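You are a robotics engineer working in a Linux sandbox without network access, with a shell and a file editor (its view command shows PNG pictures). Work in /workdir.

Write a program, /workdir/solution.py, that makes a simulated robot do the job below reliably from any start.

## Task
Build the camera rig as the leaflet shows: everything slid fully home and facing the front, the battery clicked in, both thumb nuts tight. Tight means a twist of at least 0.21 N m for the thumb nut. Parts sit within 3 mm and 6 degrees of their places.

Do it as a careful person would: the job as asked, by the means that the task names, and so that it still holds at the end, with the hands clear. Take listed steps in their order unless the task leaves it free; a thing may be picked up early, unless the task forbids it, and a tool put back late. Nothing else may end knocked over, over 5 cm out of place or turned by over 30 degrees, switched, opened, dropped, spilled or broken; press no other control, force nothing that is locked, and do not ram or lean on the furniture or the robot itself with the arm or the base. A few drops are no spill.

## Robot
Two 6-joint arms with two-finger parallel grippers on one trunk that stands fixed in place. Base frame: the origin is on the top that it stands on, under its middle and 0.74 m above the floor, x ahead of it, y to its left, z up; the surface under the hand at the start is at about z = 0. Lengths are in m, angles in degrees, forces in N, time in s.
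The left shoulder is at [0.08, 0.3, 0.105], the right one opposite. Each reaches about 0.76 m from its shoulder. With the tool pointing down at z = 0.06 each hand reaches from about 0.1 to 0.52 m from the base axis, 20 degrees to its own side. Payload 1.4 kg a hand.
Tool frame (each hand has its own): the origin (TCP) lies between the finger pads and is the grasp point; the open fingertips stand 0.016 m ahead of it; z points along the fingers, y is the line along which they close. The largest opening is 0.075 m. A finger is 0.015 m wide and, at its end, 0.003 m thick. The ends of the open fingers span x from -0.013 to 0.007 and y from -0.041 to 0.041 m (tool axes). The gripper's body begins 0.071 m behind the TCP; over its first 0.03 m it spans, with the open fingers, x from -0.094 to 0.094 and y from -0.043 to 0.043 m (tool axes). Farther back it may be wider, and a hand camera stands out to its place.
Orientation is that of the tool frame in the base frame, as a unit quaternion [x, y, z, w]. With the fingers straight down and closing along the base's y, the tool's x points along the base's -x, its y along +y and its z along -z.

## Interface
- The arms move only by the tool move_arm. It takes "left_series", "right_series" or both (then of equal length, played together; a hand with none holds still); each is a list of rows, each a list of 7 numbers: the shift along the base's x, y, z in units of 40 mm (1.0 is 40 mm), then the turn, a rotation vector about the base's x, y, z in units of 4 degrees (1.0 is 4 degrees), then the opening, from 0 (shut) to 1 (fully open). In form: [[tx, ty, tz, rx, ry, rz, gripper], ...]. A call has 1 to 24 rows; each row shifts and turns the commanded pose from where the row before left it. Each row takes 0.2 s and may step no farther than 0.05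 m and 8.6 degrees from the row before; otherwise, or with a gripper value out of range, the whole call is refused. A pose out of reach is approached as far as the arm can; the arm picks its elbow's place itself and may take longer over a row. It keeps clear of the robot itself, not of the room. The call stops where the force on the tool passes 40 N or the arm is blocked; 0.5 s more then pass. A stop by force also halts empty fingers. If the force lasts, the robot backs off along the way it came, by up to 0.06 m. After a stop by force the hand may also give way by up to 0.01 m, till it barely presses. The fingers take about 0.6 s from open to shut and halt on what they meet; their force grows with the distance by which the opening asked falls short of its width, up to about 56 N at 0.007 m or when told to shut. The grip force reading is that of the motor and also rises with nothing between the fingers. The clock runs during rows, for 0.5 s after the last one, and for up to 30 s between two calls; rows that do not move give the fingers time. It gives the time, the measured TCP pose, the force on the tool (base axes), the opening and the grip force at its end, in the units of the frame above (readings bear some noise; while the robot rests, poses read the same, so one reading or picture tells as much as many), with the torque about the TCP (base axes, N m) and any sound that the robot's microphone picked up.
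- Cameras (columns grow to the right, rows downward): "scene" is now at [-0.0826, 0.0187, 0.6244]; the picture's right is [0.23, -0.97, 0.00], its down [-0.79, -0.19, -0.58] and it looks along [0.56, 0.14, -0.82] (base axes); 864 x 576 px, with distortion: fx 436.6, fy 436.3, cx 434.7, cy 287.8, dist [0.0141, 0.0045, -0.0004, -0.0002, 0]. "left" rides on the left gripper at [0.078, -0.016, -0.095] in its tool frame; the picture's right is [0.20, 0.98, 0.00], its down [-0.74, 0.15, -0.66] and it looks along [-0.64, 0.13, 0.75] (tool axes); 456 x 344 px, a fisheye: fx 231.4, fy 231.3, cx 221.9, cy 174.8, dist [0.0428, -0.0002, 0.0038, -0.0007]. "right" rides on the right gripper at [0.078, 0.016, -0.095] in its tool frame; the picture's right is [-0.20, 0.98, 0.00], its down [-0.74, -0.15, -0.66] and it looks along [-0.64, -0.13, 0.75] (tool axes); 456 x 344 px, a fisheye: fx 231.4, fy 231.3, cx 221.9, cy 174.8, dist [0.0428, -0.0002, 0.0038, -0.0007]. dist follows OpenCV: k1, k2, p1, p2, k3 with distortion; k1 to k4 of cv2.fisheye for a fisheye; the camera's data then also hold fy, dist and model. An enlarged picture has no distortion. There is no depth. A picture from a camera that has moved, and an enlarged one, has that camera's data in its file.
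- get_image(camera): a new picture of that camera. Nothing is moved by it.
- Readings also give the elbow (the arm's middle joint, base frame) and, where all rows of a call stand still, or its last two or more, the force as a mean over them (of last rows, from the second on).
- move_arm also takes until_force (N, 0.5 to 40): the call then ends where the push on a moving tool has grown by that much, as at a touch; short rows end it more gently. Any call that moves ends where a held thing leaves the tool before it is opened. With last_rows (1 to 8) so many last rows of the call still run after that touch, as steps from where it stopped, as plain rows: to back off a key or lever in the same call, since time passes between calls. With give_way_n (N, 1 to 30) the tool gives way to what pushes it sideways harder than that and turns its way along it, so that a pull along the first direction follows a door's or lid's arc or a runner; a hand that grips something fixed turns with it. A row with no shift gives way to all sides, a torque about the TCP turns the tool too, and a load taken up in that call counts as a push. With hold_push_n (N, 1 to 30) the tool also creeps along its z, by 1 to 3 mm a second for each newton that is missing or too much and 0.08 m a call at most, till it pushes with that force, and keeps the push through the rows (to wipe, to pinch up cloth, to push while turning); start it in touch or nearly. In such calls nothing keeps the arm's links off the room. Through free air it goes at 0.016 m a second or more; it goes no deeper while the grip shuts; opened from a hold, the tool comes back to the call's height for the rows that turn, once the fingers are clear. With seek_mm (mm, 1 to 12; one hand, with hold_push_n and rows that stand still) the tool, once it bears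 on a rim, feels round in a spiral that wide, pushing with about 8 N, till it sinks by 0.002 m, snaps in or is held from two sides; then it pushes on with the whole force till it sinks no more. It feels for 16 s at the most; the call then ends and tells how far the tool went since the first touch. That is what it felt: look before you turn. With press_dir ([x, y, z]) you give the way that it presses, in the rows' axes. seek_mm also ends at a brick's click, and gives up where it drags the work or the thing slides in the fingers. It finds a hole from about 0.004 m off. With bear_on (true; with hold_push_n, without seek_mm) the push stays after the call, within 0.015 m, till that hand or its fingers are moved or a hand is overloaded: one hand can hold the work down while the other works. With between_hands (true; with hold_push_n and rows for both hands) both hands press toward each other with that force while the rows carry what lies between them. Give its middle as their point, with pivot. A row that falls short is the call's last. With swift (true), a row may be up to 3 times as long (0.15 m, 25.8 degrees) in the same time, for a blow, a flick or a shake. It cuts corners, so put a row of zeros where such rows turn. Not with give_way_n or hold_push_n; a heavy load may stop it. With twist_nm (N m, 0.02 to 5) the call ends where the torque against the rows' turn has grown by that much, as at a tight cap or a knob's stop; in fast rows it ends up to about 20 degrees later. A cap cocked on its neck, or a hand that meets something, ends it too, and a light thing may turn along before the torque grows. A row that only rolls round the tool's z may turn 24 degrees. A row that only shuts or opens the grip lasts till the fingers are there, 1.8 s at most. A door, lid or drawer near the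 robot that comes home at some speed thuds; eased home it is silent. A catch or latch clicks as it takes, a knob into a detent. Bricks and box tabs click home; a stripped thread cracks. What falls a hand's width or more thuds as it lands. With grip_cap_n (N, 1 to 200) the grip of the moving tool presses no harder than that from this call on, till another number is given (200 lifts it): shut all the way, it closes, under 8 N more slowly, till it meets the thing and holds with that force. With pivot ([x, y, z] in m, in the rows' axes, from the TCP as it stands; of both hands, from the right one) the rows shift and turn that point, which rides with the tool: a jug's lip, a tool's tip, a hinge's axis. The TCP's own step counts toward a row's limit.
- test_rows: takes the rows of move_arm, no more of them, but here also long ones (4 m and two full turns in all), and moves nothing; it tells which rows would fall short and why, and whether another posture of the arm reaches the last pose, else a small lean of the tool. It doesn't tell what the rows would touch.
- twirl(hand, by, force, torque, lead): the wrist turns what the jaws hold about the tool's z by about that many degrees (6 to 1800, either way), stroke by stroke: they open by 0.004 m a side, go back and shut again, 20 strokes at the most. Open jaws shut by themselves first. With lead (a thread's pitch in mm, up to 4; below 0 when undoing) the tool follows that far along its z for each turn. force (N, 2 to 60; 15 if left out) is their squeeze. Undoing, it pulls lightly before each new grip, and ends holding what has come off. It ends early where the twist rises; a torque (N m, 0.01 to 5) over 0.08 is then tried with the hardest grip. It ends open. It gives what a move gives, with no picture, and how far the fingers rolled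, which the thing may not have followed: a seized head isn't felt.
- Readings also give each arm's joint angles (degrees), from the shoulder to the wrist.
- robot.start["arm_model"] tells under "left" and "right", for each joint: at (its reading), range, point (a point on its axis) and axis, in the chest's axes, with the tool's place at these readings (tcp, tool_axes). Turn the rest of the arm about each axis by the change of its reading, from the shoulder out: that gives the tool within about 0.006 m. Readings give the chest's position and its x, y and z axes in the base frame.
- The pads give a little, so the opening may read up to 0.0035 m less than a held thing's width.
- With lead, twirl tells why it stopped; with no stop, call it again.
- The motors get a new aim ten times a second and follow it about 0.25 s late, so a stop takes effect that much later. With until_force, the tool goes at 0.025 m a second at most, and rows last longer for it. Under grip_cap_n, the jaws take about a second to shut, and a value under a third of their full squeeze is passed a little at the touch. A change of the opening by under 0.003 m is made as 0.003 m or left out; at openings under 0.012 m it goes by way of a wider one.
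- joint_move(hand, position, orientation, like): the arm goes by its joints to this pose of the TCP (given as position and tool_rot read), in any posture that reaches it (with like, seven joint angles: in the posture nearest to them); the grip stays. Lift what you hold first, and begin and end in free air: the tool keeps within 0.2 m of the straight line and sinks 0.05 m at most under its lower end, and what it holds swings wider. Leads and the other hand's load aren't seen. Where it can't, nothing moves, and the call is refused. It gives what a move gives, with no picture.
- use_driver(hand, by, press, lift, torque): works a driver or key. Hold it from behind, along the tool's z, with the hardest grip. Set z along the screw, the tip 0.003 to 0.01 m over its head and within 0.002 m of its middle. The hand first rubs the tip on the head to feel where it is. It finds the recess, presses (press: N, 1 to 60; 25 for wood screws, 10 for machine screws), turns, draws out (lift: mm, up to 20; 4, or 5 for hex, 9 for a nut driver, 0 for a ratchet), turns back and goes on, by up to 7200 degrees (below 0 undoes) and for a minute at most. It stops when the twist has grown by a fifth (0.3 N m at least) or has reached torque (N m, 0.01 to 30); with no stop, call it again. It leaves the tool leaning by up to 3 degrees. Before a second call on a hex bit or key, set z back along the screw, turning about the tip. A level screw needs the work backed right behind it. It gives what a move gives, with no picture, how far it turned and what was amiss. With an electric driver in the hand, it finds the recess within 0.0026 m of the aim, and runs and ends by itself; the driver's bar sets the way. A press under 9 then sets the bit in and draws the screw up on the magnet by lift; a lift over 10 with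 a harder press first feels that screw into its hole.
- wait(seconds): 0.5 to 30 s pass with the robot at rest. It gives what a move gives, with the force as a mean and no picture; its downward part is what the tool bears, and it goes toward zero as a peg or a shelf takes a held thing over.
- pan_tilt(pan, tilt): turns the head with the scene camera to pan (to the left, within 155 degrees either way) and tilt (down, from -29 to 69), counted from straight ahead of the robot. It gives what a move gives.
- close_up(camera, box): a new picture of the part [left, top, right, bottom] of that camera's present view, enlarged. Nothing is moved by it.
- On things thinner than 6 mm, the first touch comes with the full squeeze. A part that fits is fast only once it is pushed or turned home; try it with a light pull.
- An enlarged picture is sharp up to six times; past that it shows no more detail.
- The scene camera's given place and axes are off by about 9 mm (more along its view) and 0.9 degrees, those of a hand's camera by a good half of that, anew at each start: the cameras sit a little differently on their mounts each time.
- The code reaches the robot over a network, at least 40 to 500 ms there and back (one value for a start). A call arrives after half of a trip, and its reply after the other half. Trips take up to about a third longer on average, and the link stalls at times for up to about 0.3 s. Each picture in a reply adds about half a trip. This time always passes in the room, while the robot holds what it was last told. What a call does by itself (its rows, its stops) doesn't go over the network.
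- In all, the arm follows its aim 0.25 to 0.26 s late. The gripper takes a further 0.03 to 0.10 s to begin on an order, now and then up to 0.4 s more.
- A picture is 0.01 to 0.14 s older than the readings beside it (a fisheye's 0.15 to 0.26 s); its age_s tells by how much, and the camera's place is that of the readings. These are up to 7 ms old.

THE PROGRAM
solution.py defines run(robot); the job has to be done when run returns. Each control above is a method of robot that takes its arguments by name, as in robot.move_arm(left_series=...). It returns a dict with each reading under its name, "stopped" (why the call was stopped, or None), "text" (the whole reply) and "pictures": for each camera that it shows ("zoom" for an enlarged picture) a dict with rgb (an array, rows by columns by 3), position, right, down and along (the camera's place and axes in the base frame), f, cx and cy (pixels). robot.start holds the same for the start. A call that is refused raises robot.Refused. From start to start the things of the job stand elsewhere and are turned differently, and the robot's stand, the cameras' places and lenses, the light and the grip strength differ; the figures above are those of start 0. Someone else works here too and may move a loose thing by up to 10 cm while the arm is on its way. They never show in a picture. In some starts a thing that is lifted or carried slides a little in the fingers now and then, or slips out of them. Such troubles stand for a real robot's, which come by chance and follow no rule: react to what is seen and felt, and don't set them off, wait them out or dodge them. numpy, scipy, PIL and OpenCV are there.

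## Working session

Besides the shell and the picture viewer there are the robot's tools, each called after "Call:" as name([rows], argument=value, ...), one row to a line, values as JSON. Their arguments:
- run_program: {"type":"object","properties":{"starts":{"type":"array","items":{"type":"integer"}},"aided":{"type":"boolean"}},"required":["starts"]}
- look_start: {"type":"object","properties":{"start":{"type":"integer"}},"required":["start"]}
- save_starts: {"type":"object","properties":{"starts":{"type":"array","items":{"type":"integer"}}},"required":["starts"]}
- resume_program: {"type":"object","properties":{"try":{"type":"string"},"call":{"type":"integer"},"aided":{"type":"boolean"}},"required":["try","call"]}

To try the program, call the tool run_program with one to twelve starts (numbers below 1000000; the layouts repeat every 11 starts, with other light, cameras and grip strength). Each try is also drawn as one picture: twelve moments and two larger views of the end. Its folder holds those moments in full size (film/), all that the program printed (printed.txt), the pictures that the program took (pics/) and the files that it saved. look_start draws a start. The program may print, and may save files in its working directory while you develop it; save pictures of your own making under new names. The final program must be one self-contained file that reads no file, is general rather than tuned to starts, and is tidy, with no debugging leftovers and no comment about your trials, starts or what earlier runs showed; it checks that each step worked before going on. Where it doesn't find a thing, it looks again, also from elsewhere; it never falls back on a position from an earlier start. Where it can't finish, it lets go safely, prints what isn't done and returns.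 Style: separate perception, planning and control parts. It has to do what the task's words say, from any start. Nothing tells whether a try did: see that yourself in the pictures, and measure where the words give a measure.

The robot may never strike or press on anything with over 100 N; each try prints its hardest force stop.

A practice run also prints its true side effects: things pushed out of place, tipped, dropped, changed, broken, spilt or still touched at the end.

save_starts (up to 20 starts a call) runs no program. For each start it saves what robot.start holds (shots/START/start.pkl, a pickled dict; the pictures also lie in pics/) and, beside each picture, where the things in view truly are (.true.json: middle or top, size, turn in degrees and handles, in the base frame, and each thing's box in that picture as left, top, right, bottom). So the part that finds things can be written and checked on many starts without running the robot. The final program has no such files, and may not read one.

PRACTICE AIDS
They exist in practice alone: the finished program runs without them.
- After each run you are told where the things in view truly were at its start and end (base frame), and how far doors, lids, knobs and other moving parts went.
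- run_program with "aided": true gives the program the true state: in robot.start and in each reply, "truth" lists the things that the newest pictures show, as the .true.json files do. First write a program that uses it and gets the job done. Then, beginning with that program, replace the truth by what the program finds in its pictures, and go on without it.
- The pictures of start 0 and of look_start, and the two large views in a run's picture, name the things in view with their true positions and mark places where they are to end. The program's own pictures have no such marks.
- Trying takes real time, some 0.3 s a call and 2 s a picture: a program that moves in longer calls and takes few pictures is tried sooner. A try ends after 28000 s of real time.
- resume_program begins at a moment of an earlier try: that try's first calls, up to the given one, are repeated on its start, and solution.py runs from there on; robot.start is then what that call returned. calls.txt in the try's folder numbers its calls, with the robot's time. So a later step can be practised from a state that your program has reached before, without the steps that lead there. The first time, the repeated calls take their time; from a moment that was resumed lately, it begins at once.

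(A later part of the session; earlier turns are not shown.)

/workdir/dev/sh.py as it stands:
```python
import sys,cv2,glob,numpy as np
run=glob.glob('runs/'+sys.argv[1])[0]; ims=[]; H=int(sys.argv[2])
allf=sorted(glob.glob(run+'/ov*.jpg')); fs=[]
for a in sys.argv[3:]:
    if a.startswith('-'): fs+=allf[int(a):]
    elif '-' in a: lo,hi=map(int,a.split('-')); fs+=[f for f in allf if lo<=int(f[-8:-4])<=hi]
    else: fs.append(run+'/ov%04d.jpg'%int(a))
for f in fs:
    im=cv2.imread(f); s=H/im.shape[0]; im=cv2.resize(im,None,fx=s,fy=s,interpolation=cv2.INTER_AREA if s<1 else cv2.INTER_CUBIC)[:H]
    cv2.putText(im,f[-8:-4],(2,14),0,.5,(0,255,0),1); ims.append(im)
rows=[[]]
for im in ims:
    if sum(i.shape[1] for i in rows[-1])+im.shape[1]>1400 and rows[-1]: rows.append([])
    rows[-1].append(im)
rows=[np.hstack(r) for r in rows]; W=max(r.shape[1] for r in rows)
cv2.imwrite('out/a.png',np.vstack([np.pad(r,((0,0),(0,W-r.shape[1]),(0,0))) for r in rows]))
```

View /workdir/runs/060_start104/film.png

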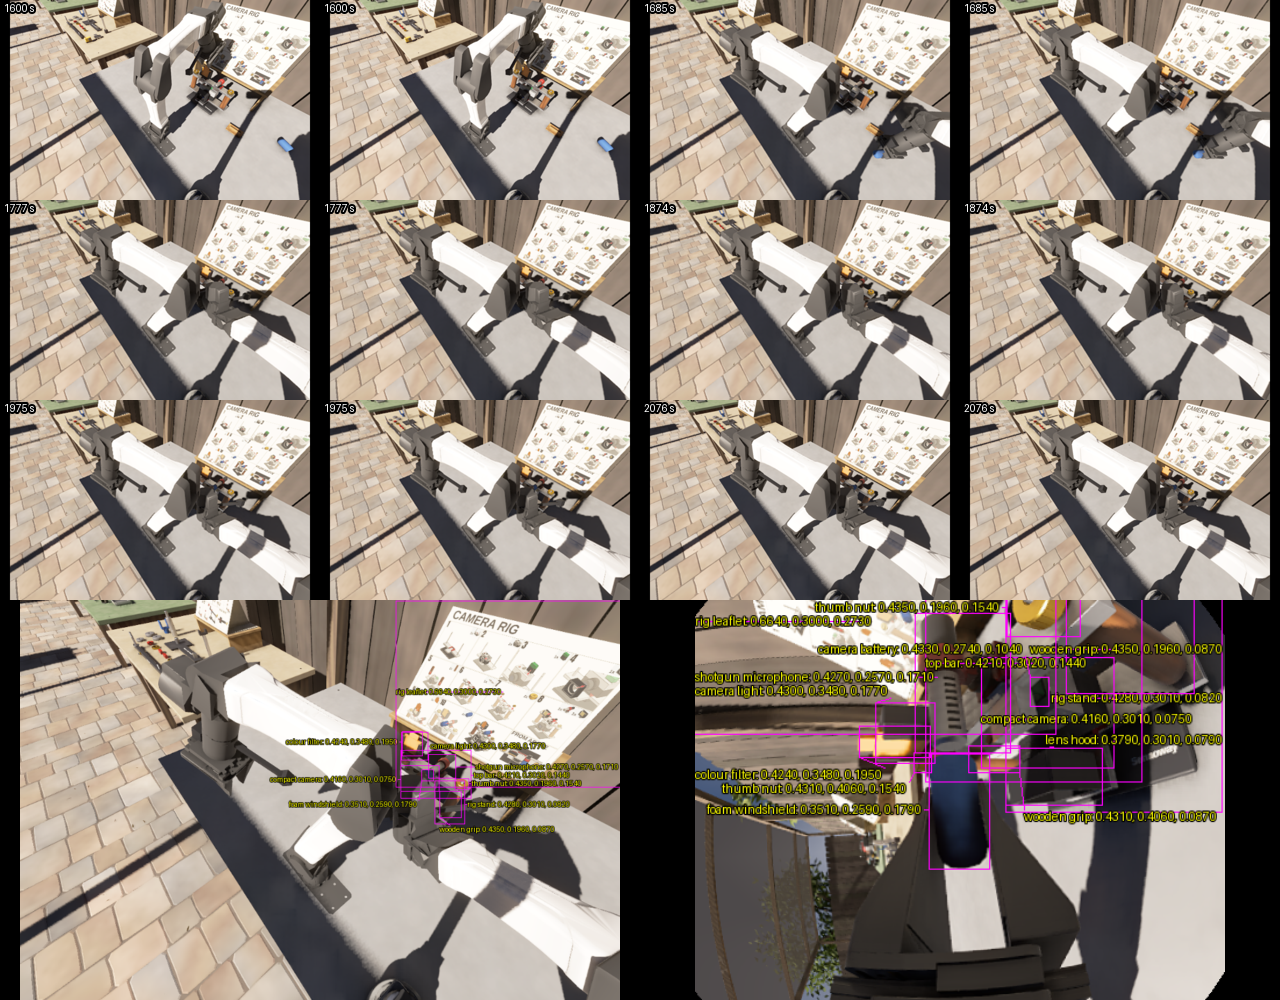

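```bash
cd /workdir && for f in m11 m12 m13 m14; do echo "--- $f"; cat dev/$f.py; done; grep -n -i -A3 "windshield\|microphone" src/c_models.py src/h_grasps.py | cut -c1-200
```

```text
--- m11
def run(robot):
    global ROBOT
    ROBOT = Counted(robot)
    job = load('/workdir/runs/' + CFG['state']); JOB.append(job)
    w, h = job.world, job.handler
    body = w.the('windshield')
    Grasp.fills = lambda s, o: True
    Handler.check_load = lambda s, a: None
    def shots(tag):
        for cam in (arm.camera, w.scene):
            v = w.picture(cam, body.centre(), 0.04)
            with open(f'shot_{tag}_{cam.name}.pkl', 'wb') as f:
                pickle.dump(dict(rgb=v.rgb, f=v.f, c=v.centre, cam=cam.pose(), body=body.pose(), tool=arm.tool.pose(), width=arm.width), f)
        say('truth', truth_of(body), body.centre() * 1e3)
    for k, f in enumerate(CFG['forces']):
        leg = plan_leg(w, body, JOINTS[-1], w.the('microphone'))
        hold = leg.pick; arm = hold.arm
        job.scout.overlook(body, hold)
        d = job.drivers.use(arm)
        h.reach(body, hold, h.opening_for(body, hold))
        shots(f'{k}free')
        d.shut(f); say('squeeze', f, arm.width, ROBOT.last[arm.hand + '_grasp_force'])
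        h.take(body, hold); shots(f'{k}table'); d.withdraw(0.03 * Z)
        say('squeeze', f, arm.width, ROBOT.last[arm.hand + '_grasp_force'])
        goal = leg.goal if leg.goal is not None else shift(z=-.03) @ body.pose()
        d.travel(d.posture(arm.tool_for(shift(z=.03) @ goal)))
        say('squeeze', f, arm.width, ROBOT.last[arm.hand + '_grasp_force'])
        shots(f'{k}air')
        d.glide(arm.tool_for(goal), free=False); h.open_hand(arm, None); h.back_off(arm)
        body.loosen(spread_of(3, 3), body.level_axes()); body.expect(None, goal, spread_of([50, 50, 0.2], [0.2, 0.2, 50]), body.level_axes())
        w.look_at(arm.camera, body)
--- m12
exec(open('/workdir/dev/m10.py').read())
_tm = Fitting.try_mouth
def tm(s, d, a):
    r = _tm(s, d, a)
    if s.body.kind == 'windshield':
        save(JOB[0], 'mouth')
        def tell(t):
            ROBOT.get_image(camera='scene'); say(t, mis(s), frc(s), s.arm.width * 1e3, [(truth_of(b)['centre'], truth_of(b)['tilt']) for b in (s.body, s.host, s.world.the('stand'))])
        tell('at')
        for f in (2, 3, 4, 5, 6, 7, 8):
            s.push([s.arm.q] * 3, f); tell(f)
            if s.short() < 0.01: break
        s.driver.relax(); tell('relaxed')
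        raise Stop
    return r
Fitting.try_mouth = tm
--- m13
exec_main = None
def _stop(s): return CFG['stop'] * MM if s.soft else 0.0
Pinch.stop = _stop
HANDLINGS['windshield'].squeeze = CFG.get('cap', 6)
_tm = Fitting.try_mouth
def _t2(s, d, a):
    r = _tm(s, d, a); w0 = s.arm.width
    for force in (3, 4, 5, 6, 7.5, 9):
        s.push([s.arm.q] * 2, force); say('push', force, tiperr(s), frc(s), f'w {s.arm.width/MM:.1f}')
        if s.arm.width > 0.029 or s.short() < 0.025: break
        s.wiggle(force); say('wig', force, tiperr(s), frc(s), f'w {s.arm.width/MM:.1f}')
        if s.arm.width > 0.029 or s.short() < 0.025: break
        s.world.look(s.arm.camera, s.world.family(s.host) + [s.body], s.body.centre(), 0.05); say('   seen', tiperr(s))
    s.driver.relax(); s.handler.check_load(s.arm); s.study(0.04); say('end', tiperr(s), f'w {s.arm.width/MM:.1f}')
    raise Stop
Fitting.try_mouth = _t2
--- m14
def _stop(s): return 0.0
Pinch.stop = _stop
HANDLINGS['windshield'].squeeze = CFG.get('cap', 6)
_tk = Handler.take
def _t2(s, body, hold):
    _tk(s, body, hold); arm = hold.arm; d = s.drivers[arm]
    def rep(t): say(t, f'w {arm.width/MM:.1f}', ROBOT.last[arm.hand + '_grasp_force'], d.force, arm.tool.pose()[:3, 3] / MM)
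    rep('start')
    for force in (2, 4, 6, 8, 11):
        d.press([arm.q] * 2, -force * Z, apply(body.local, body.model.centre)); rep(f'press {force}')
        d.carry_on(np.zeros((8, 6))); rep('  hold')
    d.relax(); rep('relax'); d.withdraw(0.03 * Z); rep('up'); s.check_load(arm)
    d.carry_on(np.zeros((20, 6))); rep('  hold')
    raise Stop
Handler.take = _t2
src/c_models.py:29:    """The foot and locking wheel under the light and the microphone."""
src/c_models.py-30-    outline = [(i * a, y + j * b) for a, b in ((10, 8.5), (8, 10.5)) for i in SIDES for j in SIDES]
src/c_models.py-31-    return [slab(outline, (0, 3.3), GREY, 0.3), Drum((0, y, 3.3), (0, y, 9), 5.5, DARK, drawn=False),
src/c_models.py-32-            Drum((0, y, 9), (0, y, 14), 11, DARK, drawn=False)]
--
src/c_models.py:61:    microphone = [Drum((0, -42, 34), (0, -1.7, 34), 9.1, GREY, bevel=1), Drum((0, -1.7, 34), (0, 14.5, 34), 13.5, RED, bevel=1),
src/c_models.py-62-                  Drum((0, 14.5, 34), (0, 42, 34), 10.2, SLATE, bevel=1), box(5, (1, 11), (14, 22), RED, drawn=False),
src/c_models.py-63-                  *shoe_foot(5.8)]
src/c_models.py-64-    holder = [box(36, 20, (0, 4.2), PINE, 0.7)]
--
src/c_models.py:79:        stand=stand, bar=bar, camera=camera, hood=hood, light=light, microphone=microphone, holder=holder,
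src/c_models.py-80-        plates=plates, easel=easel,
src/c_models.py-81-        filled_holder=holder + [box(25, 2.1, (5, 49), ORANGE), box(13, 2.1, (49, 63), ORANGE, 0.7)],
src/c_models.py:82:        windshield=[Drum((0, -15, 15.5), (0, 24.5, 15.5), 15.5, BLUE, bore=9.3, bevel=0),
src/c_models.py-83-                    Drum((0, 0, 15.5), (0, 26, 15.5), 14.1, BLUE, bore=10.1, bevel=0), Ball((0, -26, 15.5), (0, -4, 15.5), 15.5, BLUE),
src/c_models.py-84-                    Drum((0, -26.05, 15.5), (0, -25, 15.5), 1, (10, 15, 25), bevel=0)],
src/c_models.py-85-        filter=[box(25, 2.1, (0, 44), ORANGE), box(13, 2.1, (44, 58), ORANGE, 0.7)],
--
src/h_grasps.py:124:    Handling("microphone", 0.05, 56, [Pinch((0, 6.4, 34), X, 27, over=6), Pinch((0, -15, 34), X, 18.2, 0.4, 6),
src/h_grasps.py-125-                                      Pinch((0, 27, 34), X, 20.4, 0.6, 6), Pinch((0, -31, 34), X, 18.2, 0.8, 6)]),
src/h_grasps.py-126-    Handling("filter", 0.01, 30, [Pinch((0, 0, 54), X, 26, over=4), Pinch((0, 0, 53), Y, 4.2, 0.2, 3),
src/h_grasps.py-127-                                  *[Pinch((0, side * 0.9, 27), X, 50, 0.5, 1) for side in SIDES]],
--
src/h_grasps.py:129:    Handling("windshield", 0.005, 13, [Pinch((0, -2, 15.5), X, 31, over=10, soft=True)], spins(Y, (0, 0, 15.5), 24)))}
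src/h_grasps.py-130-
src/h_grasps.py-131-
src/h_grasps.py-132-class Joint(NamedTuple):
--
src/h_grasps.py:174:    Joint("microphone", "microphone", "bar", (45, 6.0, 12), Y, 25, ((0, 5.8, 0),), LIGHTLY, shoe=True),
src/h_grasps.py-175-    Joint("filter", "filter", "light", (0, -7.2, 20.3), -Z, 39, ((-18, 0, 0), (18, 0, 0)), LIGHTLY),
src/h_grasps.py:176:    Joint("windshield", "windshield", "microphone", (0, -28, 18.5), Y, 40, ((0, 26, 15.5),), (3, 4, 5, 6)))
src/h_grasps.py-177-
src/h_grasps.py-178-
src/h_grasps.py-179-def rest(kind, rotation=None):
```

```bash
cd /workdir && cat src/i_control.py
```

```text
# =====================================================================================
# Control: moving a soft arm with friction in its joints
# =====================================================================================

class Trouble(Exception):
    """A step did not work; it may be tried anew."""


class Driver:
    """Moves one arm. Postures are those that the joints should read; the commands lie beyond them.

    A small filter learns how far the robot's own aim lies from the reckoned one, the sag and the friction.
    """

    FRICTION = np.array([0.25, 0.45, 0.55, 0.43, 0.4, 0.38]) * DEG
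    SCATTER = np.array([0.12, 0.18, 0.18, 0.18, 0.12, 0.14]) * DEG
    AIM_DOUBT = np.diag(np.concatenate([spread_of(2.5, 0.5), np.zeros(12)]) ** 2)
    ROWS = 24

    def __init__(self, world, arm):
        self.world, self.robot, self.arm, self.kinematics = world, world.robot, arm, arm.kinematics
        self.command, self.opening, self.squeeze = arm.q.copy(), WIDEST, None
        self.lean, self.sag, self.friction = np.zeros(6), np.zeros(6), self.FRICTION.copy()
        self.doubt = self.AIM_DOUBT + np.diag(np.concatenate([np.zeros(6), self.SCATTER, 0.2 * self.FRICTION]) ** 2)
        self.force, self.moment, self.heard = np.zeros(3), np.zeros(3), ""

    def rows(self, commands):
        """Rows of move_arm through some commanded postures, split where they are too long."""
        rows, before = [], self.kinematics.tool(self.command)
        for q in commands:
            q = np.clip(q, self.kinematics.low + 0.3 * DEG, self.kinematics.high - 0.3 * DEG)
            distance, angle = pose_gap(before, self.kinematics.tool(q))
            count = int(max(distance / 0.045, angle / (7.5 * DEG))) + 1
            for T in self.kinematics.tool(np.linspace(self.command, q, count + 1)[1:]):
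                rows.append([*(T[:3, 3] - before[:3, 3]) / 0.04, *rotvec(T[:3, :3] @ before[:3, :3].T) / (4 * DEG),
                             self.opening / WIDEST])
                before = T
            self.command = q
        return np.array(rows).tolist()

    def send(self, commands, **options):
        hand, rows = self.arm.hand, self.rows(commands)
        for first in range(0, len(rows), self.ROWS):
            reply = self.robot.move_arm(**{hand + "_series": rows[first:first + self.ROWS]}, **options)
            self.world.read(reply)
            self.force, self.moment = np.array(reply[hand + "_contact_force"]), np.array(reply[hand + "_ft_torque"])
            self.heard += "".join(line for line in reply["text"].split("\n") if line.startswith("heard"))
            if reply["stopped"] or "out of reach" in reply["text"]:
                self.command, self.lean = self.arm.q.copy(), np.zeros(6)
                self.doubt += 2 * self.AIM_DOUBT
                if reply["stopped"] or rows[first + self.ROWS:]:
                    raise Trouble(f"the {hand} arm was stopped: {reply['stopped'] or 'out of reach'}")
            if self.arm.load is not None and not self.arm.load.grasp.fills(self.arm.width):
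                raise Trouble(f"the {self.arm.load.kind} has slipped")

    def give(self, q, force, point):
        """How far the commands must lie beyond a posture for the hand to exert a force at a point of the tool."""
        q = q + self.arm.links.bends(q)
        lever = self.kinematics.tool(q)[:3, :3] @ point
        return self.kinematics.jacobian(q).T @ np.concatenate([force, np.cross(lever, force)]) / Kinematics.STIFFNESS

    def bearing(self, q):
        """The part of the command that carries the load."""
        load = self.arm.load
        if load is None:
            return self.sag
        return self.sag + self.give(q, 9.81 * HANDLINGS[load.kind].mass * Z, apply(load.local, load.model.centre))

    def commands(self, postures):
        found, before = [], self.arm.q
        for q in postures:
            self.lean = np.clip(self.lean + (q - before) / (0.15 * DEG), -1, 1)
            found.append(q + self.lean * self.friction + self.bearing(q))
            before = q
        return found

    def learn(self, start):
        """Takes in where the joints have come to rest in free air."""
        q, axes = self.arm.q, np.eye(6)
        axes[3:, 3:] = self.kinematics.tool(q)[:3, :3]
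        slopes = np.hstack([np.linalg.solve(self.kinematics.jacobian(q), axes), np.eye(6), np.diag(self.lean)])
        sliding = (np.abs(self.lean) > 0.99) & (np.abs(q - start) > 0.1 * DEG)
        noise = np.diag(np.where(sliding, self.SCATTER, self.friction) ** 2)
        miss = self.command - self.lean * self.friction - self.bearing(q) - q
        if miss @ np.linalg.solve(slopes @ self.doubt @ slopes.T + noise, miss) > 40:
            self.doubt += self.AIM_DOUBT
        gain = self.doubt @ slopes.T @ np.linalg.inv(slopes @ self.doubt @ slopes.T + noise)
        step = gain @ miss
        self.doubt -= gain @ slopes @ self.doubt
        self.command = self.command - slopes[:, :6] @ step[:6]
        self.sag, self.friction = self.sag + step[6:12], self.friction + step[12:]

    def forget(self, travel):
        """The sag that was learnt in one place holds less in the next."""
        keep = np.ones(18)
        keep[6:12] = math.exp(-travel / 0.12 - 0.05)
        self.sag = self.sag * keep[6:12]
        self.doubt = self.doubt * np.outer(keep, keep) + np.diag((1 - keep ** 2) * np.tile(1.3 * self.SCATTER, 3) ** 2)

    def follow(self, postures, free=True):
        """Passes through postures, one a row; free tells that nothing is touched at the end."""
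        start = self.arm.q
        if free:
            self.forget(stride(start, postures[-1]))
        commands = self.commands(postures)
        self.send(commands + commands[-1:])
        distance, angle = pose_gap(*self.kinematics.tool(np.array([postures[-1], self.arm.q])))
        if free and (distance > 0.025 or angle > 7 * DEG):
            self.doubt += 4 * self.AIM_DOUBT
            raise Trouble(f"the {self.arm.hand} arm has met something")
        if free:
            self.learn(start)

    def home_in(self, goal, onward, miss, tolerance, attempts=8):
        """Comes up to a posture till miss() is small, each joint from the side that it will go on from."""
        run_up = np.where(onward < goal, -1, 1) * np.maximum(np.abs(onward - goal), 0.3 * DEG)
        for attempt in range(attempts):
            self.follow([goal - share * run_up for share in (0.7, 1, 1, 0.6, 0.3, 0.1, 0)], free=False)
            self.sag = self.sag + (0.8 if attempt < 2 else 0.55) * np.clip(goal - self.arm.q, -DEG, DEG)
            if miss() < tolerance * (1 + 0.1 * attempt):
                break

    def carry_on(self, changes):
        """Shifts the present command by some changes of posture, one a row."""
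        commands = list(self.command + changes)
        self.send(commands + commands[-1:])

    def press(self, postures, force, point, ramp=2):
        """Passes through postures while the hand exerts a force (base axes) at a point of the tool."""
        postures = [postures[0]] * (ramp - 1) + list(postures)
        commands = [command + min(1, (i + 1) / ramp) * self.give(q, force, point)
                    for i, (q, command) in enumerate(zip(postures, self.commands(postures)))]
        self.send(commands + commands[-1:])

    def bear_down(self, force, point):
        """Builds up a strong force for a moment. The arm yields so far under it that the call may be stopped."""
        q = self.arm.q
        give, easy = self.give(q, force, point), q + self.bearing(q)
        gentle = min(0.7, 0.08 / pose_gap(*self.kinematics.tool(np.array([q, q + give])))[0])
        try:
            self.send([easy + share * give for share in (*np.linspace(0, gentle, 5)[1:], gentle, 1, 1, gentle, gentle / 2, 0, 0)])
        except Trouble:
            self.relax()

    def relax(self, rows=2):
        """Takes the force off where the hand stands."""
        self.lean = np.zeros(6)
        easy = self.arm.q + self.bearing(self.arm.q)
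        self.send([*np.linspace(self.command, easy, rows)[1:], easy])

    def posture(self, T):
        q, room = self.arm.posture_for(T)
        if np.min(room) < 0:
            raise Trouble(f"a pose is out of the {self.arm.hand} arm's reach")
        return q

    def first_free(self, tools):
        """The posture for the first of some tool poses that is within reach and has room, or else for the last."""
        q, room = self.arm.posture_for(np.array(tools))
        fitting = np.flatnonzero((room > 2 * DEG) & (self.space().clearance(q) > 5 * MM))
        return q[fitting[0]] if len(fitting) else self.posture(tools[-1])

    def postures_near(self, tools):
        """Postures for tool poses, kept within the joints' ranges."""
        q = self.arm.posture_for(np.array(tools))[0]
        return list(np.clip(q, self.kinematics.low + DEG, self.kinematics.high - DEG))

    def line(self, goal, step=8 * MM):
        """Postures along the straight way to a true tool pose."""
        start = self.arm.tool.pose()
        distance, angle = pose_gap(start, goal)
        count = int(max(distance, 0.15 * angle) / step) + 1
        return self.posture(np.array([blend(start, goal, (i + 1) / count) for i in range(count)]))

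    def glide(self, goal, step=8 * MM, free=True):
        self.follow(self.line(goal, step), free)

    def withdraw(self, offset):
        """Shifts the hand (base axes); where a joint is at its end, the hand leans instead."""
        postures, start = [self.arm.q], self.kinematics.tool(self.arm.q)
        for share in np.linspace(0, 1, int(np.linalg.norm(offset) / (6 * MM)) + 2)[1:]:
            postures.append(self.kinematics.nearest(pose(share * offset) @ start, postures[-1]))
        self.follow(postures[1:], free=False)

    def space(self):
        load = self.arm.load
        return Space(self.arm, self.world.obstacles(self.arm), self.world.wall,
                     self.opening if load is None else self.arm.width, None if load is None else (load.model, load.local))

    def way_to(self, goal, demands):
        """A way to a posture that keeps the first gap and height of some that it can."""
        space = self.space()
        demands = demands or [(0.025, 0.11)] * (self.arm.load is None) + [(0.025, 0.0), (0.01, 0.0)]
        return next(filter(None, (Router(space, self.arm.q, goal, *demand).find() for demand in demands)), None)

    def travel(self, goal, demands=()):
        """Goes through free space to a posture, the slower the nearer it is to something."""
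        space, way = self.space(), self.way_to(goal, demands)
        if way is None:
            raise Trouble(f"there is no free way for the {self.arm.hand} arm")
        postures = []
        for a, b in zip(way, way[1:]):
            fine = between(a, b, 4 * MM)
            along = stride(a, fine)
            pace = np.clip(4 * MM + 0.7 * space.clearance(fine), 6 * MM, 0.04)
            pace[[0, -1]] = np.minimum(pace[[0, -1]], 0.01)
            pace = np.sqrt((pace ** 2 + 0.012 * np.abs(along[:, None] - along)).min(1))
            times = np.concatenate([[0], np.cumsum(np.diff(along) / pace[1:])])
            shares = np.interp(np.linspace(0, times[-1], int(times[-1]) + 2)[1:], times, np.linspace(0, 1, len(fine)))
            postures += list(a + shares[:, None] * (b - a))
        self.follow(postures)

    def shut(self, squeeze):
        options = {} if squeeze == self.squeeze else {"grip_cap_n": squeeze}
        self.opening, self.squeeze = 0.0, squeeze
        self.send([self.command] * 3, **options)

    def open(self, opening):
        self.opening = min(opening, WIDEST)
        self.follow([self.arm.q] * 3, free=False)

    def park(self, demands=()):
        """Folds the arm away to its own side."""
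        postures = np.array([self.arm.folded(swing) for swing in (110, 125, 95, 140)])
        if stride(postures, self.arm.q).min() > 0.03:
            self.travel(postures[self.space().clearance(postures).argmax()], demands)


class Drivers(dict):
    """The drivers of both arms."""

    def __init__(self, world):
        super().__init__({arm: Driver(world, arm) for arm in world.arms})

    def use(self, arm):
        """An arm's driver, once the other arm is out of its way."""
        for other, driver in self.items():
            if other is not arm:
                driver.park()
        return self[arm]
```

```bash
cd /workdir && for r in 047 048 049 050 051 052 053 054 055 056 057 058 059; do echo "=== $r"; grep -v " see \|SAVED\|plan_leg\|overlook\|reach\|sight" runs/${r}_*/log.txt | cut -c1-150 | head -24; done | head -330
```

```text
=== 047
848 squeeze 3 0.0269 2.5
849 squeeze 3 0.0269 3
852 TROUBLE the left arm was stopped: stopped in row 3 (left hand): the held thing left the tool; the commanded pose is now the measured one
852    SEND from [-85.0, -10.0, 128.0, 63.0, 1.0, 26.0] to [-85.0, -10.0, 128.0, 63.0, 1.0, 26.0] 3 at [-85.0, -10.0, 129.0, 62.0, 1.0, 26.0] [-0.2 -1
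=== 048
848 squeeze 3 0.0269 2.5
849 squeeze 3 0.0269 2.8
852 squeeze 6 0.023 8
853 squeeze 6 0.023 7.5
856 squeeze 10 0.023 8.2
857 squeeze 10 0.023 7.7
860 squeeze 16 0.0215 13.3
861 squeeze 16 0.0215 12.8
864 squeeze 30 0.0191 27.2
865 squeeze 30 0.0191 26.9
=== 049
845 truth {'name': 'foam windshield', 'centre': [0.105, 0.153, 0.015], 'size': [0.03, 0.052, 0.03], 'yaw': -17.0, 'tilt': 0, 'foot_top_z': [0.0, 0.031
846 squeeze 8 0.023 8.9
848 truth {'name': 'foam windshield', 'centre': [0.105, 0.153, 0.015], 'size': [0.03, 0.052, 0.03], 'yaw': -17.0, 'tilt': 0, 'foot_top_z': [0.0, 0.031
849 squeeze 8 0.023 8.9
851 squeeze 8 0.023 8.5
853 truth {'name': 'foam windshield', 'centre': [0.152, -0.075, 0.045], 'size': [0.03, 0.052, 0.03], 'yaw': 90.0, 'tilt': 0, 'foot_top_z': [0.029, 0.0
870 truth {'name': 'foam windshield', 'centre': [0.151, -0.073, 0.015], 'size': [0.03, 0.052, 0.03], 'yaw': 90.0, 'tilt': 0, 'foot_top_z': [0.0, 0.031
871 squeeze 20 0.0207 16.6
873 truth {'name': 'foam windshield', 'centre': [0.151, -0.072, 0.016], 'size': [0.03, 0.052, 0.03], 'yaw': 90.0, 'tilt': 0, 'foot_top_z': [0.001, 0.0
874 squeeze 20 0.0207 17.8
875 squeeze 20 0.0207 17.2
877 truth {'name': 'foam windshield', 'centre': [0.15, -0.072, 0.045], 'size': [0.03, 0.052, 0.03], 'yaw': 90.0, 'tilt': 1, 'foot_top_z': [0.029, 0.06
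891 truth {'name': 'foam windshield', 'centre': [0.15, -0.072, 0.015], 'size': [0.03, 0.052, 0.03], 'yaw': 89.0, 'tilt': 0, 'foot_top_z': [0.0, 0.031]
892 squeeze 5 0.0254 4.4
894 truth {'name': 'foam windshield', 'centre': [0.149, -0.071, 0.015], 'size': [0.03, 0.052, 0.03], 'yaw': 89.0, 'tilt': 0, 'foot_top_z': [0.0, 0.031
895 squeeze 5 0.0254 4.1
896 squeeze 5 0.0254 4.1
898 truth {'name': 'foam windshield', 'centre': [0.149, -0.072, 0.043], 'size': [0.03, 0.052, 0.03], 'yaw': 89.0, 'tilt': 1, 'foot_top_z': [0.027, 0.0
=== 050
835 ===== windshield cpu 0 09:56:57
844   seize 23.0/31 8.7
846   check_load [0.7 0.2 1.9 0.5 0.5 -0.6]
849   check_load [0.5 0.4 2.2 0.8 0.5 -0.7]
870   seize 23.8/31 6.3
872   check_load [-0.1 -0.2 2.2 -0.0 -0.5 0.2]
872 TROUBLE there is no free way for the right arm
872 ===== windshield cpu 15 09:58:16
873 TROUBLE there is no free way for the right arm
873 ===== windshield cpu 17 09:58:22
876   check_load [-0.2 -0.2 2.4 0.2 -0.9 -0.1]
892   seize 24.2/31 5.3
894   check_load [0.3 0.0 1.3 0.5 -0.6 -0.7]
898   check_load [0.5 0.0 1.1 0.5 -0.2 -0.6]
904   approach [[0.0, -47.5, 0.6]] doubt [0.6 0.3 0.4 0.4 1.0 0.9]
910   home_in 0.64
911   try_mouth 0 False [[0.2, -38.3, 0.2]] [-4. -3.  0.]
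918   home_in 0.52
919   try_mouth 1 False [[-0.9, -38.5, 0.3]] [-3. -4. -0.]
921   check_load [1.1 0.1 0.5 -0.5 0.7 -0.7]
928   home_in 0.45
929   try_mouth 2 False [[0.8, -38.4, -0.9]] [-3. -3. -1.]
938   home_in 1.11
939   try_mouth 3 False [[-0.2, -38.3, -0.5]] [-2. -3. -1.]
=== 051
835 ===== windshield cpu 0 10:05:12
844   seize 25.0/31 4.4
846   check_load [1.5 0.1 1.2 0.2 -0.0 -0.4]
850   check_load [1.4 0.2 1.5 0.5 -0.1 -0.5]
869   seize 24.6/31 5.9
871   check_load [0.5 0.1 0.5 0.0 0.2 0.2]
874   check_load [0.6 0.1 0.2 0.0 0.1 0.1]
880   approach [[1.5, -44.0, -3.1]] doubt [0.6 0.7 0.5 0.5 0.9 0.4]
884   home_in 0.34
885   try_mouth 0 False [[-2.5, -38.2, 0.2]] [ 2. -3.  2.]
886 at short 38.2 beside 2.5 turn 0.8 [ 2. -3.  2.] 29.6 [([0.328, 0.177, 0.182], 46), ([0.374, 0.129, 0.171], 2), ([0.406, 0.16, 0.082], 0)]
888 2 short 32.9 beside 2.1 turn 0.4 [-0. -2. -2.] 30.4 [([0.331, 0.172, 0.183], 45), ([0.373, 0.129, 0.171], 2), ([0.406, 0.16, 0.082], 0)]
890 3 short 27.2 beside 3.0 turn 1.6 [-2. -2. -4.] 30.4 [([0.333, 0.167, 0.183], 45), ([0.373, 0.128, 0.171], 2), ([0.406, 0.16, 0.082], 0)]
892 4 short 19.2 beside 6.4 turn 3.4 [-1. -4. -4.] 30.4 [([0.337, 0.16, 0.184], 44), ([0.372, 0.128, 0.171], 2), ([0.406, 0.16, 0.082], 0)]
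894 5 short 12.1 beside 7.5 turn 4.5 [-2. -3. -3.] 30.4 [([0.342, 0.155, 0.184], 44), ([0.372, 0.128, 0.171], 2), ([0.406, 0.16, 0.082], 0)]
896 6 short 4.1 beside 7.7 turn 5.7 [-3. -4. -4.] 30.4 [([0.347, 0.15, 0.184], 43), ([0.372, 0.128, 0.171], 2), ([0.406, 0.16, 0.082], 0)]
898 relaxed short 6.2 beside 6.1 turn 5.2 [1. 3. 2.] 30.4 [([0.347, 0.15, 0.183], 43), ([0.372, 0.129, 0.171], 2), ([0.406, 0.16, 0.082], 0)]
898 FINISHED ['camera', 'battery', 'hood', 'left grip', 'right grip', 'top bar', 'left nut', 'right nut', 'light', 'microphone', 'filter'] cpu 12 10:0
=== 052
835 ===== windshield cpu 1 10:11:14
844   seize 23.0/31 7.5
846   check_load [-0.3 0.2 2.4 0.2 0.2 -0.5]
850   check_load [-0.5 0.3 2.6 0.4 0.0 -0.6]
868   seize 23.0/31 7.7
870   check_load [-2.0 0.1 0.3 -0.0 0.0 0.2]
873   check_load [-2.1 0.1 0.2 -0.0 0.0 0.2]
879   approach [[0.5, -44.8, -3.2]] doubt [0.6 0.7 0.5 0.5 0.8 0.4]
887   home_in 1.02
888   try_mouth 0 False [[-2.3, -40.6, -1.4]] [ 0. -7. -1.] w 23.0
898   home_in 0.67
899   try_mouth 1 True [[-2.1, -39.8, -0.1]] [ 1. -6. -1.] w 30.0
900   slide_to     short 25.4 beside 3.3 turn 1.6 [-1. -2. -0.]
901   slide_to     short 9.0 beside 3.6 turn 2.0 [-1. -4. -4.]
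902   slide_to     short 1.2 beside 3.1 turn 1.0 [ 0. -8. -2.]
903   slide_to     short 0.4 beside 1.8 turn 0.5 [  2. -13.   0.]
905   advance short 2.1 beside 0.6 turn 0.1
907   slide_to     short 1.2 beside 0.6 turn 0.3 [  2. -13.   0.]
908   slide_to     short 1.2 beside 0.5 turn 0.3 [  2. -12.   0.]
909   wiggle (3.5,) short 1.0 beside 1.9 turn 0.6 [ -1. -10.  -3.]
911   advance short 2.3 beside 1.7 turn 0.0
913   slide_to     short 1.7 beside 1.5 turn 0.4 [ 4. -8.  4.]
914   wiggle (3.5,) short 1.1 beside 2.3 turn 0.4 [-2. -9. -2.]
915   slide_to     short 0.8 beside 1.6 turn 0.0 [  2. -12.  -0.]
=== 053
832 ===== windshield cpu 1 10:42:10
844   seize 24.3/31 6.3
846   check_load [0.7 -0.2 0.7 -0.1 -0.4 0.1]
849   check_load [0.7 -0.2 0.7 0.0 -0.5 -0.0]
855   approach [[1.2, -48.3, 0.5]] doubt [0.6 0.5 0.4 0.4 1.0 0.4]
863   home_in 1.48
864   try_mouth 0 False [[-3.0, -38.1, -0.1]] [ 5. -4.  1.] w 24.3
869   home_in 0.22
870   try_mouth 1 False [[-1.6, -37.9, 0.3]] [ 3. -4.  0.] w 24.3
872   check_load [0.6 -0.2 0.7 0.4 -0.6 -0.2]
875   home_in 0.33
876   try_mouth 2 False [[-1.4, -37.9, -0.2]] [ 3. -3. -0.] w 24.3
878   home_in 0.33
879   try_mouth 3 False [[-2.5, -38.1, -0.2]] [ 4. -3.  0.] w 24.3
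883   home_in 0.24
884   try_mouth 4 False [[-2.3, -37.8, 1.8]] [ 1. -1. -0.] w 24.3
886   check_load [0.6 -0.2 0.7 0.5 -0.6 -0.2]
893   home_in 0.26
894   try_mouth 5 False [[-1.4, -37.9, -1.2]] [ 3. -4. -1.] w 24.3
899   home_in 0.48
900   try_mouth 6 False [[-3.2, -37.2, 1.8]] [ 4. -3. -1.] w 24.3
911   home_in 0.36
912   try_mouth 7 False [[-2.4, -37.8, 0.8]] [ 3. -4. -1.] w 24.3
914   check_load [0.6 -0.2 0.8 0.6 -0.6 -0.2]
=== 054
832 ===== windshield cpu 0 11:00:46
845   seize 27.9/31 2.4
847   check_load [1.7 -0.1 -0.2 -0.1 0.0 0.1]
850   check_load [1.5 -0.2 -0.0 -0.0 -0.0 0.1]
856   approach [[1.3, -49.2, 0.4]] doubt [0.7 0.5 0.4 0.4 1.1 0.4]
857   home_in 0.12
858   try_mouth 0 False [[-1.7, -37.7, 1.6]] [ 3. -4. -1.] w 27.7
862   check_load [1.5 -0.2 0.1 0.0 0.0 0.1]
865   home_in 0.37
866   try_mouth 1 False [[-2.1, -37.2, -0.0]] [ 3. -5. -2.] w 27.7
870   check_load [1.5 -0.2 0.2 0.0 0.1 0.1]
874   home_in 0.36
875   try_mouth 2 False [[-0.9, -37.5, 1.7]] [ 4. -3.  0.] w 27.7
879   check_load [1.4 -0.2 0.2 -0.0 0.1 0.1]
889   home_in 0.51
890   try_mouth 3 False [[-1.6, -37.8, -0.5]] [ 4. -4. -1.] w 27.9
894   check_load [1.4 -0.2 0.3 -0.2 0.1 0.1]
897   home_in 0.31
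898   try_mouth 4 False [[-1.4, -37.7, 1.3]] [ 4. -4. -0.] w 27.9
902   check_load [1.4 -0.2 0.3 -0.2 0.1 0.2]
912   home_in 1.46
913   try_mouth 5 False [[-1.2, -37.4, 0.2]] [ 4. -4. -1.] w 27.9
917   check_load [1.4 -0.2 0.3 -0.3 0.2 0.2]
923   home_in 0.53
=== 055
832 ===== windshield cpu 0 11:35:12
845   seize 28.5/31 2.4
846 TROUBLE the right arm was stopped: stopped in row 7 (right hand): the held thing left the tool; the commanded pose is now the measured one
846    SEND from [27.0, 51.0, 54.0, 70.0, 5.0, -40.0] to [26.0, 51.0, 47.0, 77.0, 5.0, -40.0] 7 at [26.0, 51.0, 47.0, 77.0, 5.0, -40.0] [-0.2  0.3  1.
846 ===== windshield cpu 2 11:35:30
847 TROUBLE the right arm was stopped: stopped in row 3 (right hand): the held thing left the tool; the commanded pose is now the measured one
847    SEND from [26.0, 51.0, 47.0, 77.0, 5.0, -40.0] to [26.0, 51.0, 47.0, 77.0, 5.0, -40.0] 3 at [26.0, 51.0, 47.0, 77.0, 5.0, -40.0] [ 0.5 -0.9  0.
851   go_to_lookout 40 right [ 0.43 -0.09  0.18]
853   recall windshield True
853   search right missing [] cpu 2
863   seize 26.8/31 3
865   check_load [-1.9 -0.1 -3.2 0.2 -3.8 0.1]
868   check_load [-2.0 -0.1 -3.2 0.3 -4.0 -0.1]
874   approach [[0.8, -50.0, -0.8]] doubt [0.8 0.4 0.4 0.4 1.8 0.4]
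880   home_in 0.51
881   try_mouth 0 False [[-2.5, -38.6, 0.8]] [ 4. -4. -1.] w 26.8
882 push 3 [[-0.6, -31.7, 1.4]] [ 3. -6.  1.] w 26.8
884   check_load [-0.5 -0.1 -2.9 0.5 -4.2 0.2]
886 end [[-1.2, -36.1, 1.4]] w 26.8
886 FINISHED ['camera', 'battery', 'hood', 'left grip', 'right grip', 'top bar', 'left nut', 'right nut', 'light', 'microphone', 'filter'] cpu 6 11:36
=== 056
832 ===== windshield cpu 0 11:39:00
843   seize 23.0/31 8.4
845   check_load [2.8 -0.2 2.9 -0.1 0.1 0.2]
848   check_load [2.7 -0.2 3.1 -0.0 0.2 -0.0]
854   approach [[2.0, -49.1, 0.0]] doubt [0.6 0.5 0.4 0.4 0.9 0.4]
857   home_in 0.24
858   try_mouth 0 False [[-2.4, -37.5, 1.3]] [ 4. -4. -1.] w 23.0
859 push 3 [[-1.5, -34.8, 1.1]] [ 4. -7. -1.] w 23.0
860   wiggle (3,) short 31.6 beside 1.4 turn 1.8 [ 3. -7. -1.]
860 wig 3 [[-0.7, -31.6, 0.6]] [ 3. -7. -1.] w 23.0
861    seen [[-2.1, -33.6, -0.3]]
862 push 4 [[-2.4, -32.8, -0.7]] [ 2. -7.  0.] w 23.0
863   wiggle (4,) short 26.4 beside 4.3 turn 5.7 [ 3. -9. -2.]
863 wig 4 [[-1.7, -26.5, -0.6]] [ 3. -9. -2.] w 30.0
866 TROUBLE the windshield does not lie in the fingers as it should
866 ===== windshield cpu 4 11:40:30
870   check_load [4.1 -0.2 2.9 0.2 -11.8 -0.1]
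887   seize 22.2/31 11.3
889   check_load [2.0 -0.2 -0.1 -0.3 0.3 0.7]
891   check_load [2.0 -0.2 -0.1 -0.5 0.3 0.8]
897   approach [[-0.8, -50.7, 2.7]] doubt [0.9 0.4 0.6 0.5 2.3 0.5]
905   home_in 0.18
906   try_mouth 0 False [[-3.4, -37.9, 1.5]] [ 3. -3. -0.] w 22.2
907 push 3 [[-2.3, -35.3, 1.9]] [ 2. -5. -1.] w 22.2
=== 057
832 ===== windshield cpu 0 11:46:08
845   seize 22.8/31 10.4
845 start w 22.8 10.4 [2.7 1.2 1.6] [ 482.74 -111.18   20.96]
846 press 2 w 22.6 9.2 [-1.3 -0.9  1.5] [ 482.51 -111.12   20.48]
847   hold w 22.6 9.5 [-2.5 -0.9  1.4] [ 482.36 -111.19   20.31]
848 press 4 w 22.6 9.3 [-2.1 -0.9  2.9] [ 482.34 -111.1    19.83]
849   hold w 22.6 9.9 [-2.  -0.1  3.5] [ 482.34 -111.01   19.84]
850 press 6 w 22.6 9.2 [4.6 0.6 8. ] [ 482.32 -110.71   19.5 ]
851   hold w 22.6 9 [3.8 1.2 8. ] [ 482.32 -110.71   19.5 ]
852 press 8 w 22.6 9.3 [-0.5 -2.   7.9] [ 482.25 -110.63   19.04]
853   hold w 22.6 9 [-1.6 -0.8  7.9] [ 482.28 -110.61   19.05]
854 press 11 w 22.6 9.3 [-1.8 -0.8 11.6] [ 482.21 -110.39   18.61]
855   hold w 22.6 9 [-2.5 -1.7  9.4] [ 482.24 -110.37   18.63]
856 relax w 22.6 9 [-6.3 -2.9 -0.6] [ 482.05 -111.27   20.67]
857 up w 22.6 9.2 [-6.1 -2.5 -2.5] [ 480.12 -112.58   50.47]
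858   check_load [1.3 -0.2 0.5 0.0 -0.3 0.2]
859   hold w 22.6 9.2 [-4.8 -2.4 -2. ] [ 480.22 -112.59   50.59]
859 FINISHED ['camera', 'battery', 'hood', 'left grip', 'right grip', 'top bar', 'left nut', 'right nut', 'light', 'microphone', 'filter'] cpu 2 11:47
=== 058
832 ===== windshield cpu 0 11:49:14
845   seize 24.1/31 6.1
847   check_load [1.7 -0.1 -2.8 0.1 0.2 -0.0]
850   check_load [1.4 -0.2 -2.5 0.1 0.2 -0.0]
856   approach [[0.8, -49.4, 0.1]] doubt [0.6 0.5 0.4 0.4 0.9 0.4]
857   home_in 0.25
859   wiggle 3 short 31.5 beside 1.9 turn 1.8 [ 5. -8. -1.] w 24.1
860   wiggle 4 short 26.0 beside 1.9 turn 4.4 [ 1. -8. -1.] w 24.1
861   wiggle 5 short 18.0 beside 0.3 turn 8.3 [ 1. -8. -1.] w 30.2
864   try_mouth 0 True [[3.8, -30.2, 1.9]] [-1.  0.  2.] w 30.2
865   slide_to     short 7.5 beside 0.6 turn 3.9 [ 3. -6. -2.]
866   slide_to     short 7.3 beside 1.4 turn 2.1 [  9. -13.   1.]
867   wiggle 3 short 3.2 beside 2.7 turn 3.4 [  5. -10.   0.] w 30.2
868   slide_to     short 3.6 beside 2.4 turn 2.6 [  9. -14.   1.]
869   wiggle 4 short -2.8 beside 2.3 turn 4.9 [  6. -11.  -0.] w 30.2
871   advance short 0.8 beside 2.5 turn 4.6
873   slide_to     short 3.0 beside 1.5 turn 3.1 [  5. -11.   3.]
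874   wiggle 3 short -7.1 beside 1.8 turn 5.4 [ 4. -9. -2.] w 30.2
876   advance short -5.7 beside 2.5 turn 5.1
885   home_in 3.80
887   square_up short 2.0 beside 4.2 turn 3.6 [ 6. -8. 13.]
891 TROUBLE the windshield does not sit as it should
891 ===== windshield cpu 6 11:53:09
907   check_load [5.8 0.1 -6.2 -0.1 -3.5 0.1]
=== 059
835 ===== windshield cpu 0 11:56:05
844   seize 23.0/31 8.3
846   check_load [0.4 0.2 0.7 0.3 -0.0 -0.6]
849   check_load [0.3 0.3 1.0 0.5 -0.0 -0.8]
869   seize 23.0/31 8.5
871   check_load [-0.3 -0.2 0.3 -0.1 -0.0 0.2]
875   check_load [-0.4 -0.3 0.4 0.0 0.2 0.2]
881   approach [[-0.9, -49.6, -6.8]] doubt [0.6 0.3 0.4 0.4 1.0 0.5]
889   home_in 0.83
891   wiggle 3 short 33.5 beside 2.9 turn 1.1 [-4. -6. -0.] w 23.0
892   wiggle 4 short 28.4 beside 6.3 turn 3.5 [-3. -7. -1.] w 30.4
895   try_mouth 0 True [[0.0, -20.4, -0.5]] [-0.  1. -1.] w 30.4
896   slide_to     short 6.5 beside 2.0 turn 1.7 [ 1. -0. -0.]
897   slide_to     short -3.3 beside 2.2 turn 1.8 [-5. -5. -1.]
899   advance short -3.1 beside 1.5 turn 1.7
904   home_in 0.37
906   square_up short -2.4 beside 2.6 turn 3.1 [ 1. -1. -1.]
920 FINISHED ['camera', 'battery', 'hood', 'left grip', 'right grip', 'top bar', 'left nut', 'right nut', 'light', 'microphone', 'filter', 'windshield
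```

```bash
cd /workdir && ls runs/060_start104 | head -20; sed -n 855,880p runs/060_start104/calls.txt | cut -c1-200; python3 dev/sh.py '060*' 420 855 867 868 872 900 903
```

```text
calls.txt
film
film.png
follow.pkl
log.txt
ov0837.jpg
ov0839.jpg
ov0841.jpg
ov0847.jpg
ov0850.jpg
ov0851.jpg
ov0852.jpg
ov0853.jpg
ov0855.jpg
ov0856.jpg
ov0867.jpg
ov0872.jpg
ov0873.jpg
ov0874.jpg
ov0875.jpg
855 1643.4 s close_up
856 1643.8 s close_up
857 1646.3 s move_arm
858 1648.6 s move_arm
859 1650.8 s move_arm
860 1652.7 s move_arm
861 1656.7 s move_arm
862 1660.8 s move_arm
863 1664.8 s move_arm
864 1668.9 s move_arm
865 1670.2 s move_arm
866 1672.4 s move_arm
867 1672.5 s close_up
868 1673.0 s close_up
869 1674.2 s move_arm
870 1675.7 s move_arm
871 1677.0 s move_arm
872 1677.1 s close_up
873 1677.6 s get_image
874 1678.1 s close_up
875 1678.5 s close_up
876 1679.8 s move_arm
877 1685.5 s move_arm
878 1685.6 s close_up
879 1686.0 s close_up
880 1687.6 s move_arm[ WARN:0@0.014] global loadsave.cpp:275 findDecoder imread_('runs/060_start104/ov0868.jpg'): can't open/read file: check file path/integrity
Traceback (most recent call last):
  File "/workdir/dev/sh.py", line 9, in <module>
    im=cv2.imread(f); s=H/im.shape[0]; im=cv2.resize(im,None,fx=s,fy=s,interpolation=cv2.INTER_AREA if s<1 else cv2.INTER_CUBIC)[:H]
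                          ^^^^^^^^
AttributeError: 'NoneType' object has no attribute 'shape'
```

```bash
cd /workdir && ls runs/060_start104 | tr '\n' ' ' | cut -c1-900; python3 dev/sh.py '060*' 400 855 856 867 872 874 900 903 904 && echo ok
```

```text
calls.txt film film.png follow.pkl log.txt ov0837.jpg ov0839.jpg ov0841.jpg ov0847.jpg ov0850.jpg ov0851.jpg ov0852.jpg ov0853.jpg ov0855.jpg ov0856.jpg ov0867.jpg ov0872.jpg ov0873.jpg ov0874.jpg ov0875.jpg ov0878.jpg ov0879.jpg ov0886.jpg ov0888.jpg ov0890.jpg ov0892.jpg ov0896.jpg ov0898.jpg ov0899.jpg ov0900.jpg ov0901.jpg ov0903.jpg ov0904.jpg ov0917.jpg ov0918.jpg ov0919.jpg ov0928.jpg ov0929.jpg ov0930.jpg ov0941.jpg ov0942.jpg ov0943.jpg ov0958.jpg ov0959.jpg ov0960.jpg ov0974.jpg ov0975.jpg ov0976.jpg ov0979.jpg ov0980.jpg ov0981.jpg ov0982.jpg ov0984.jpg ov0985.jpg ov0999.jpg ov1000.jpg ov1001.jpg ov1015.jpg ov1016.jpg ov1017.jpg ov1033.jpg ov1034.jpg ov1035.jpg ov1046.jpg ov1047.jpg ov1048.jpg ov1064.jpg ov1065.jpg ov1066.jpg pics printed.txt solution.py 
ok
```

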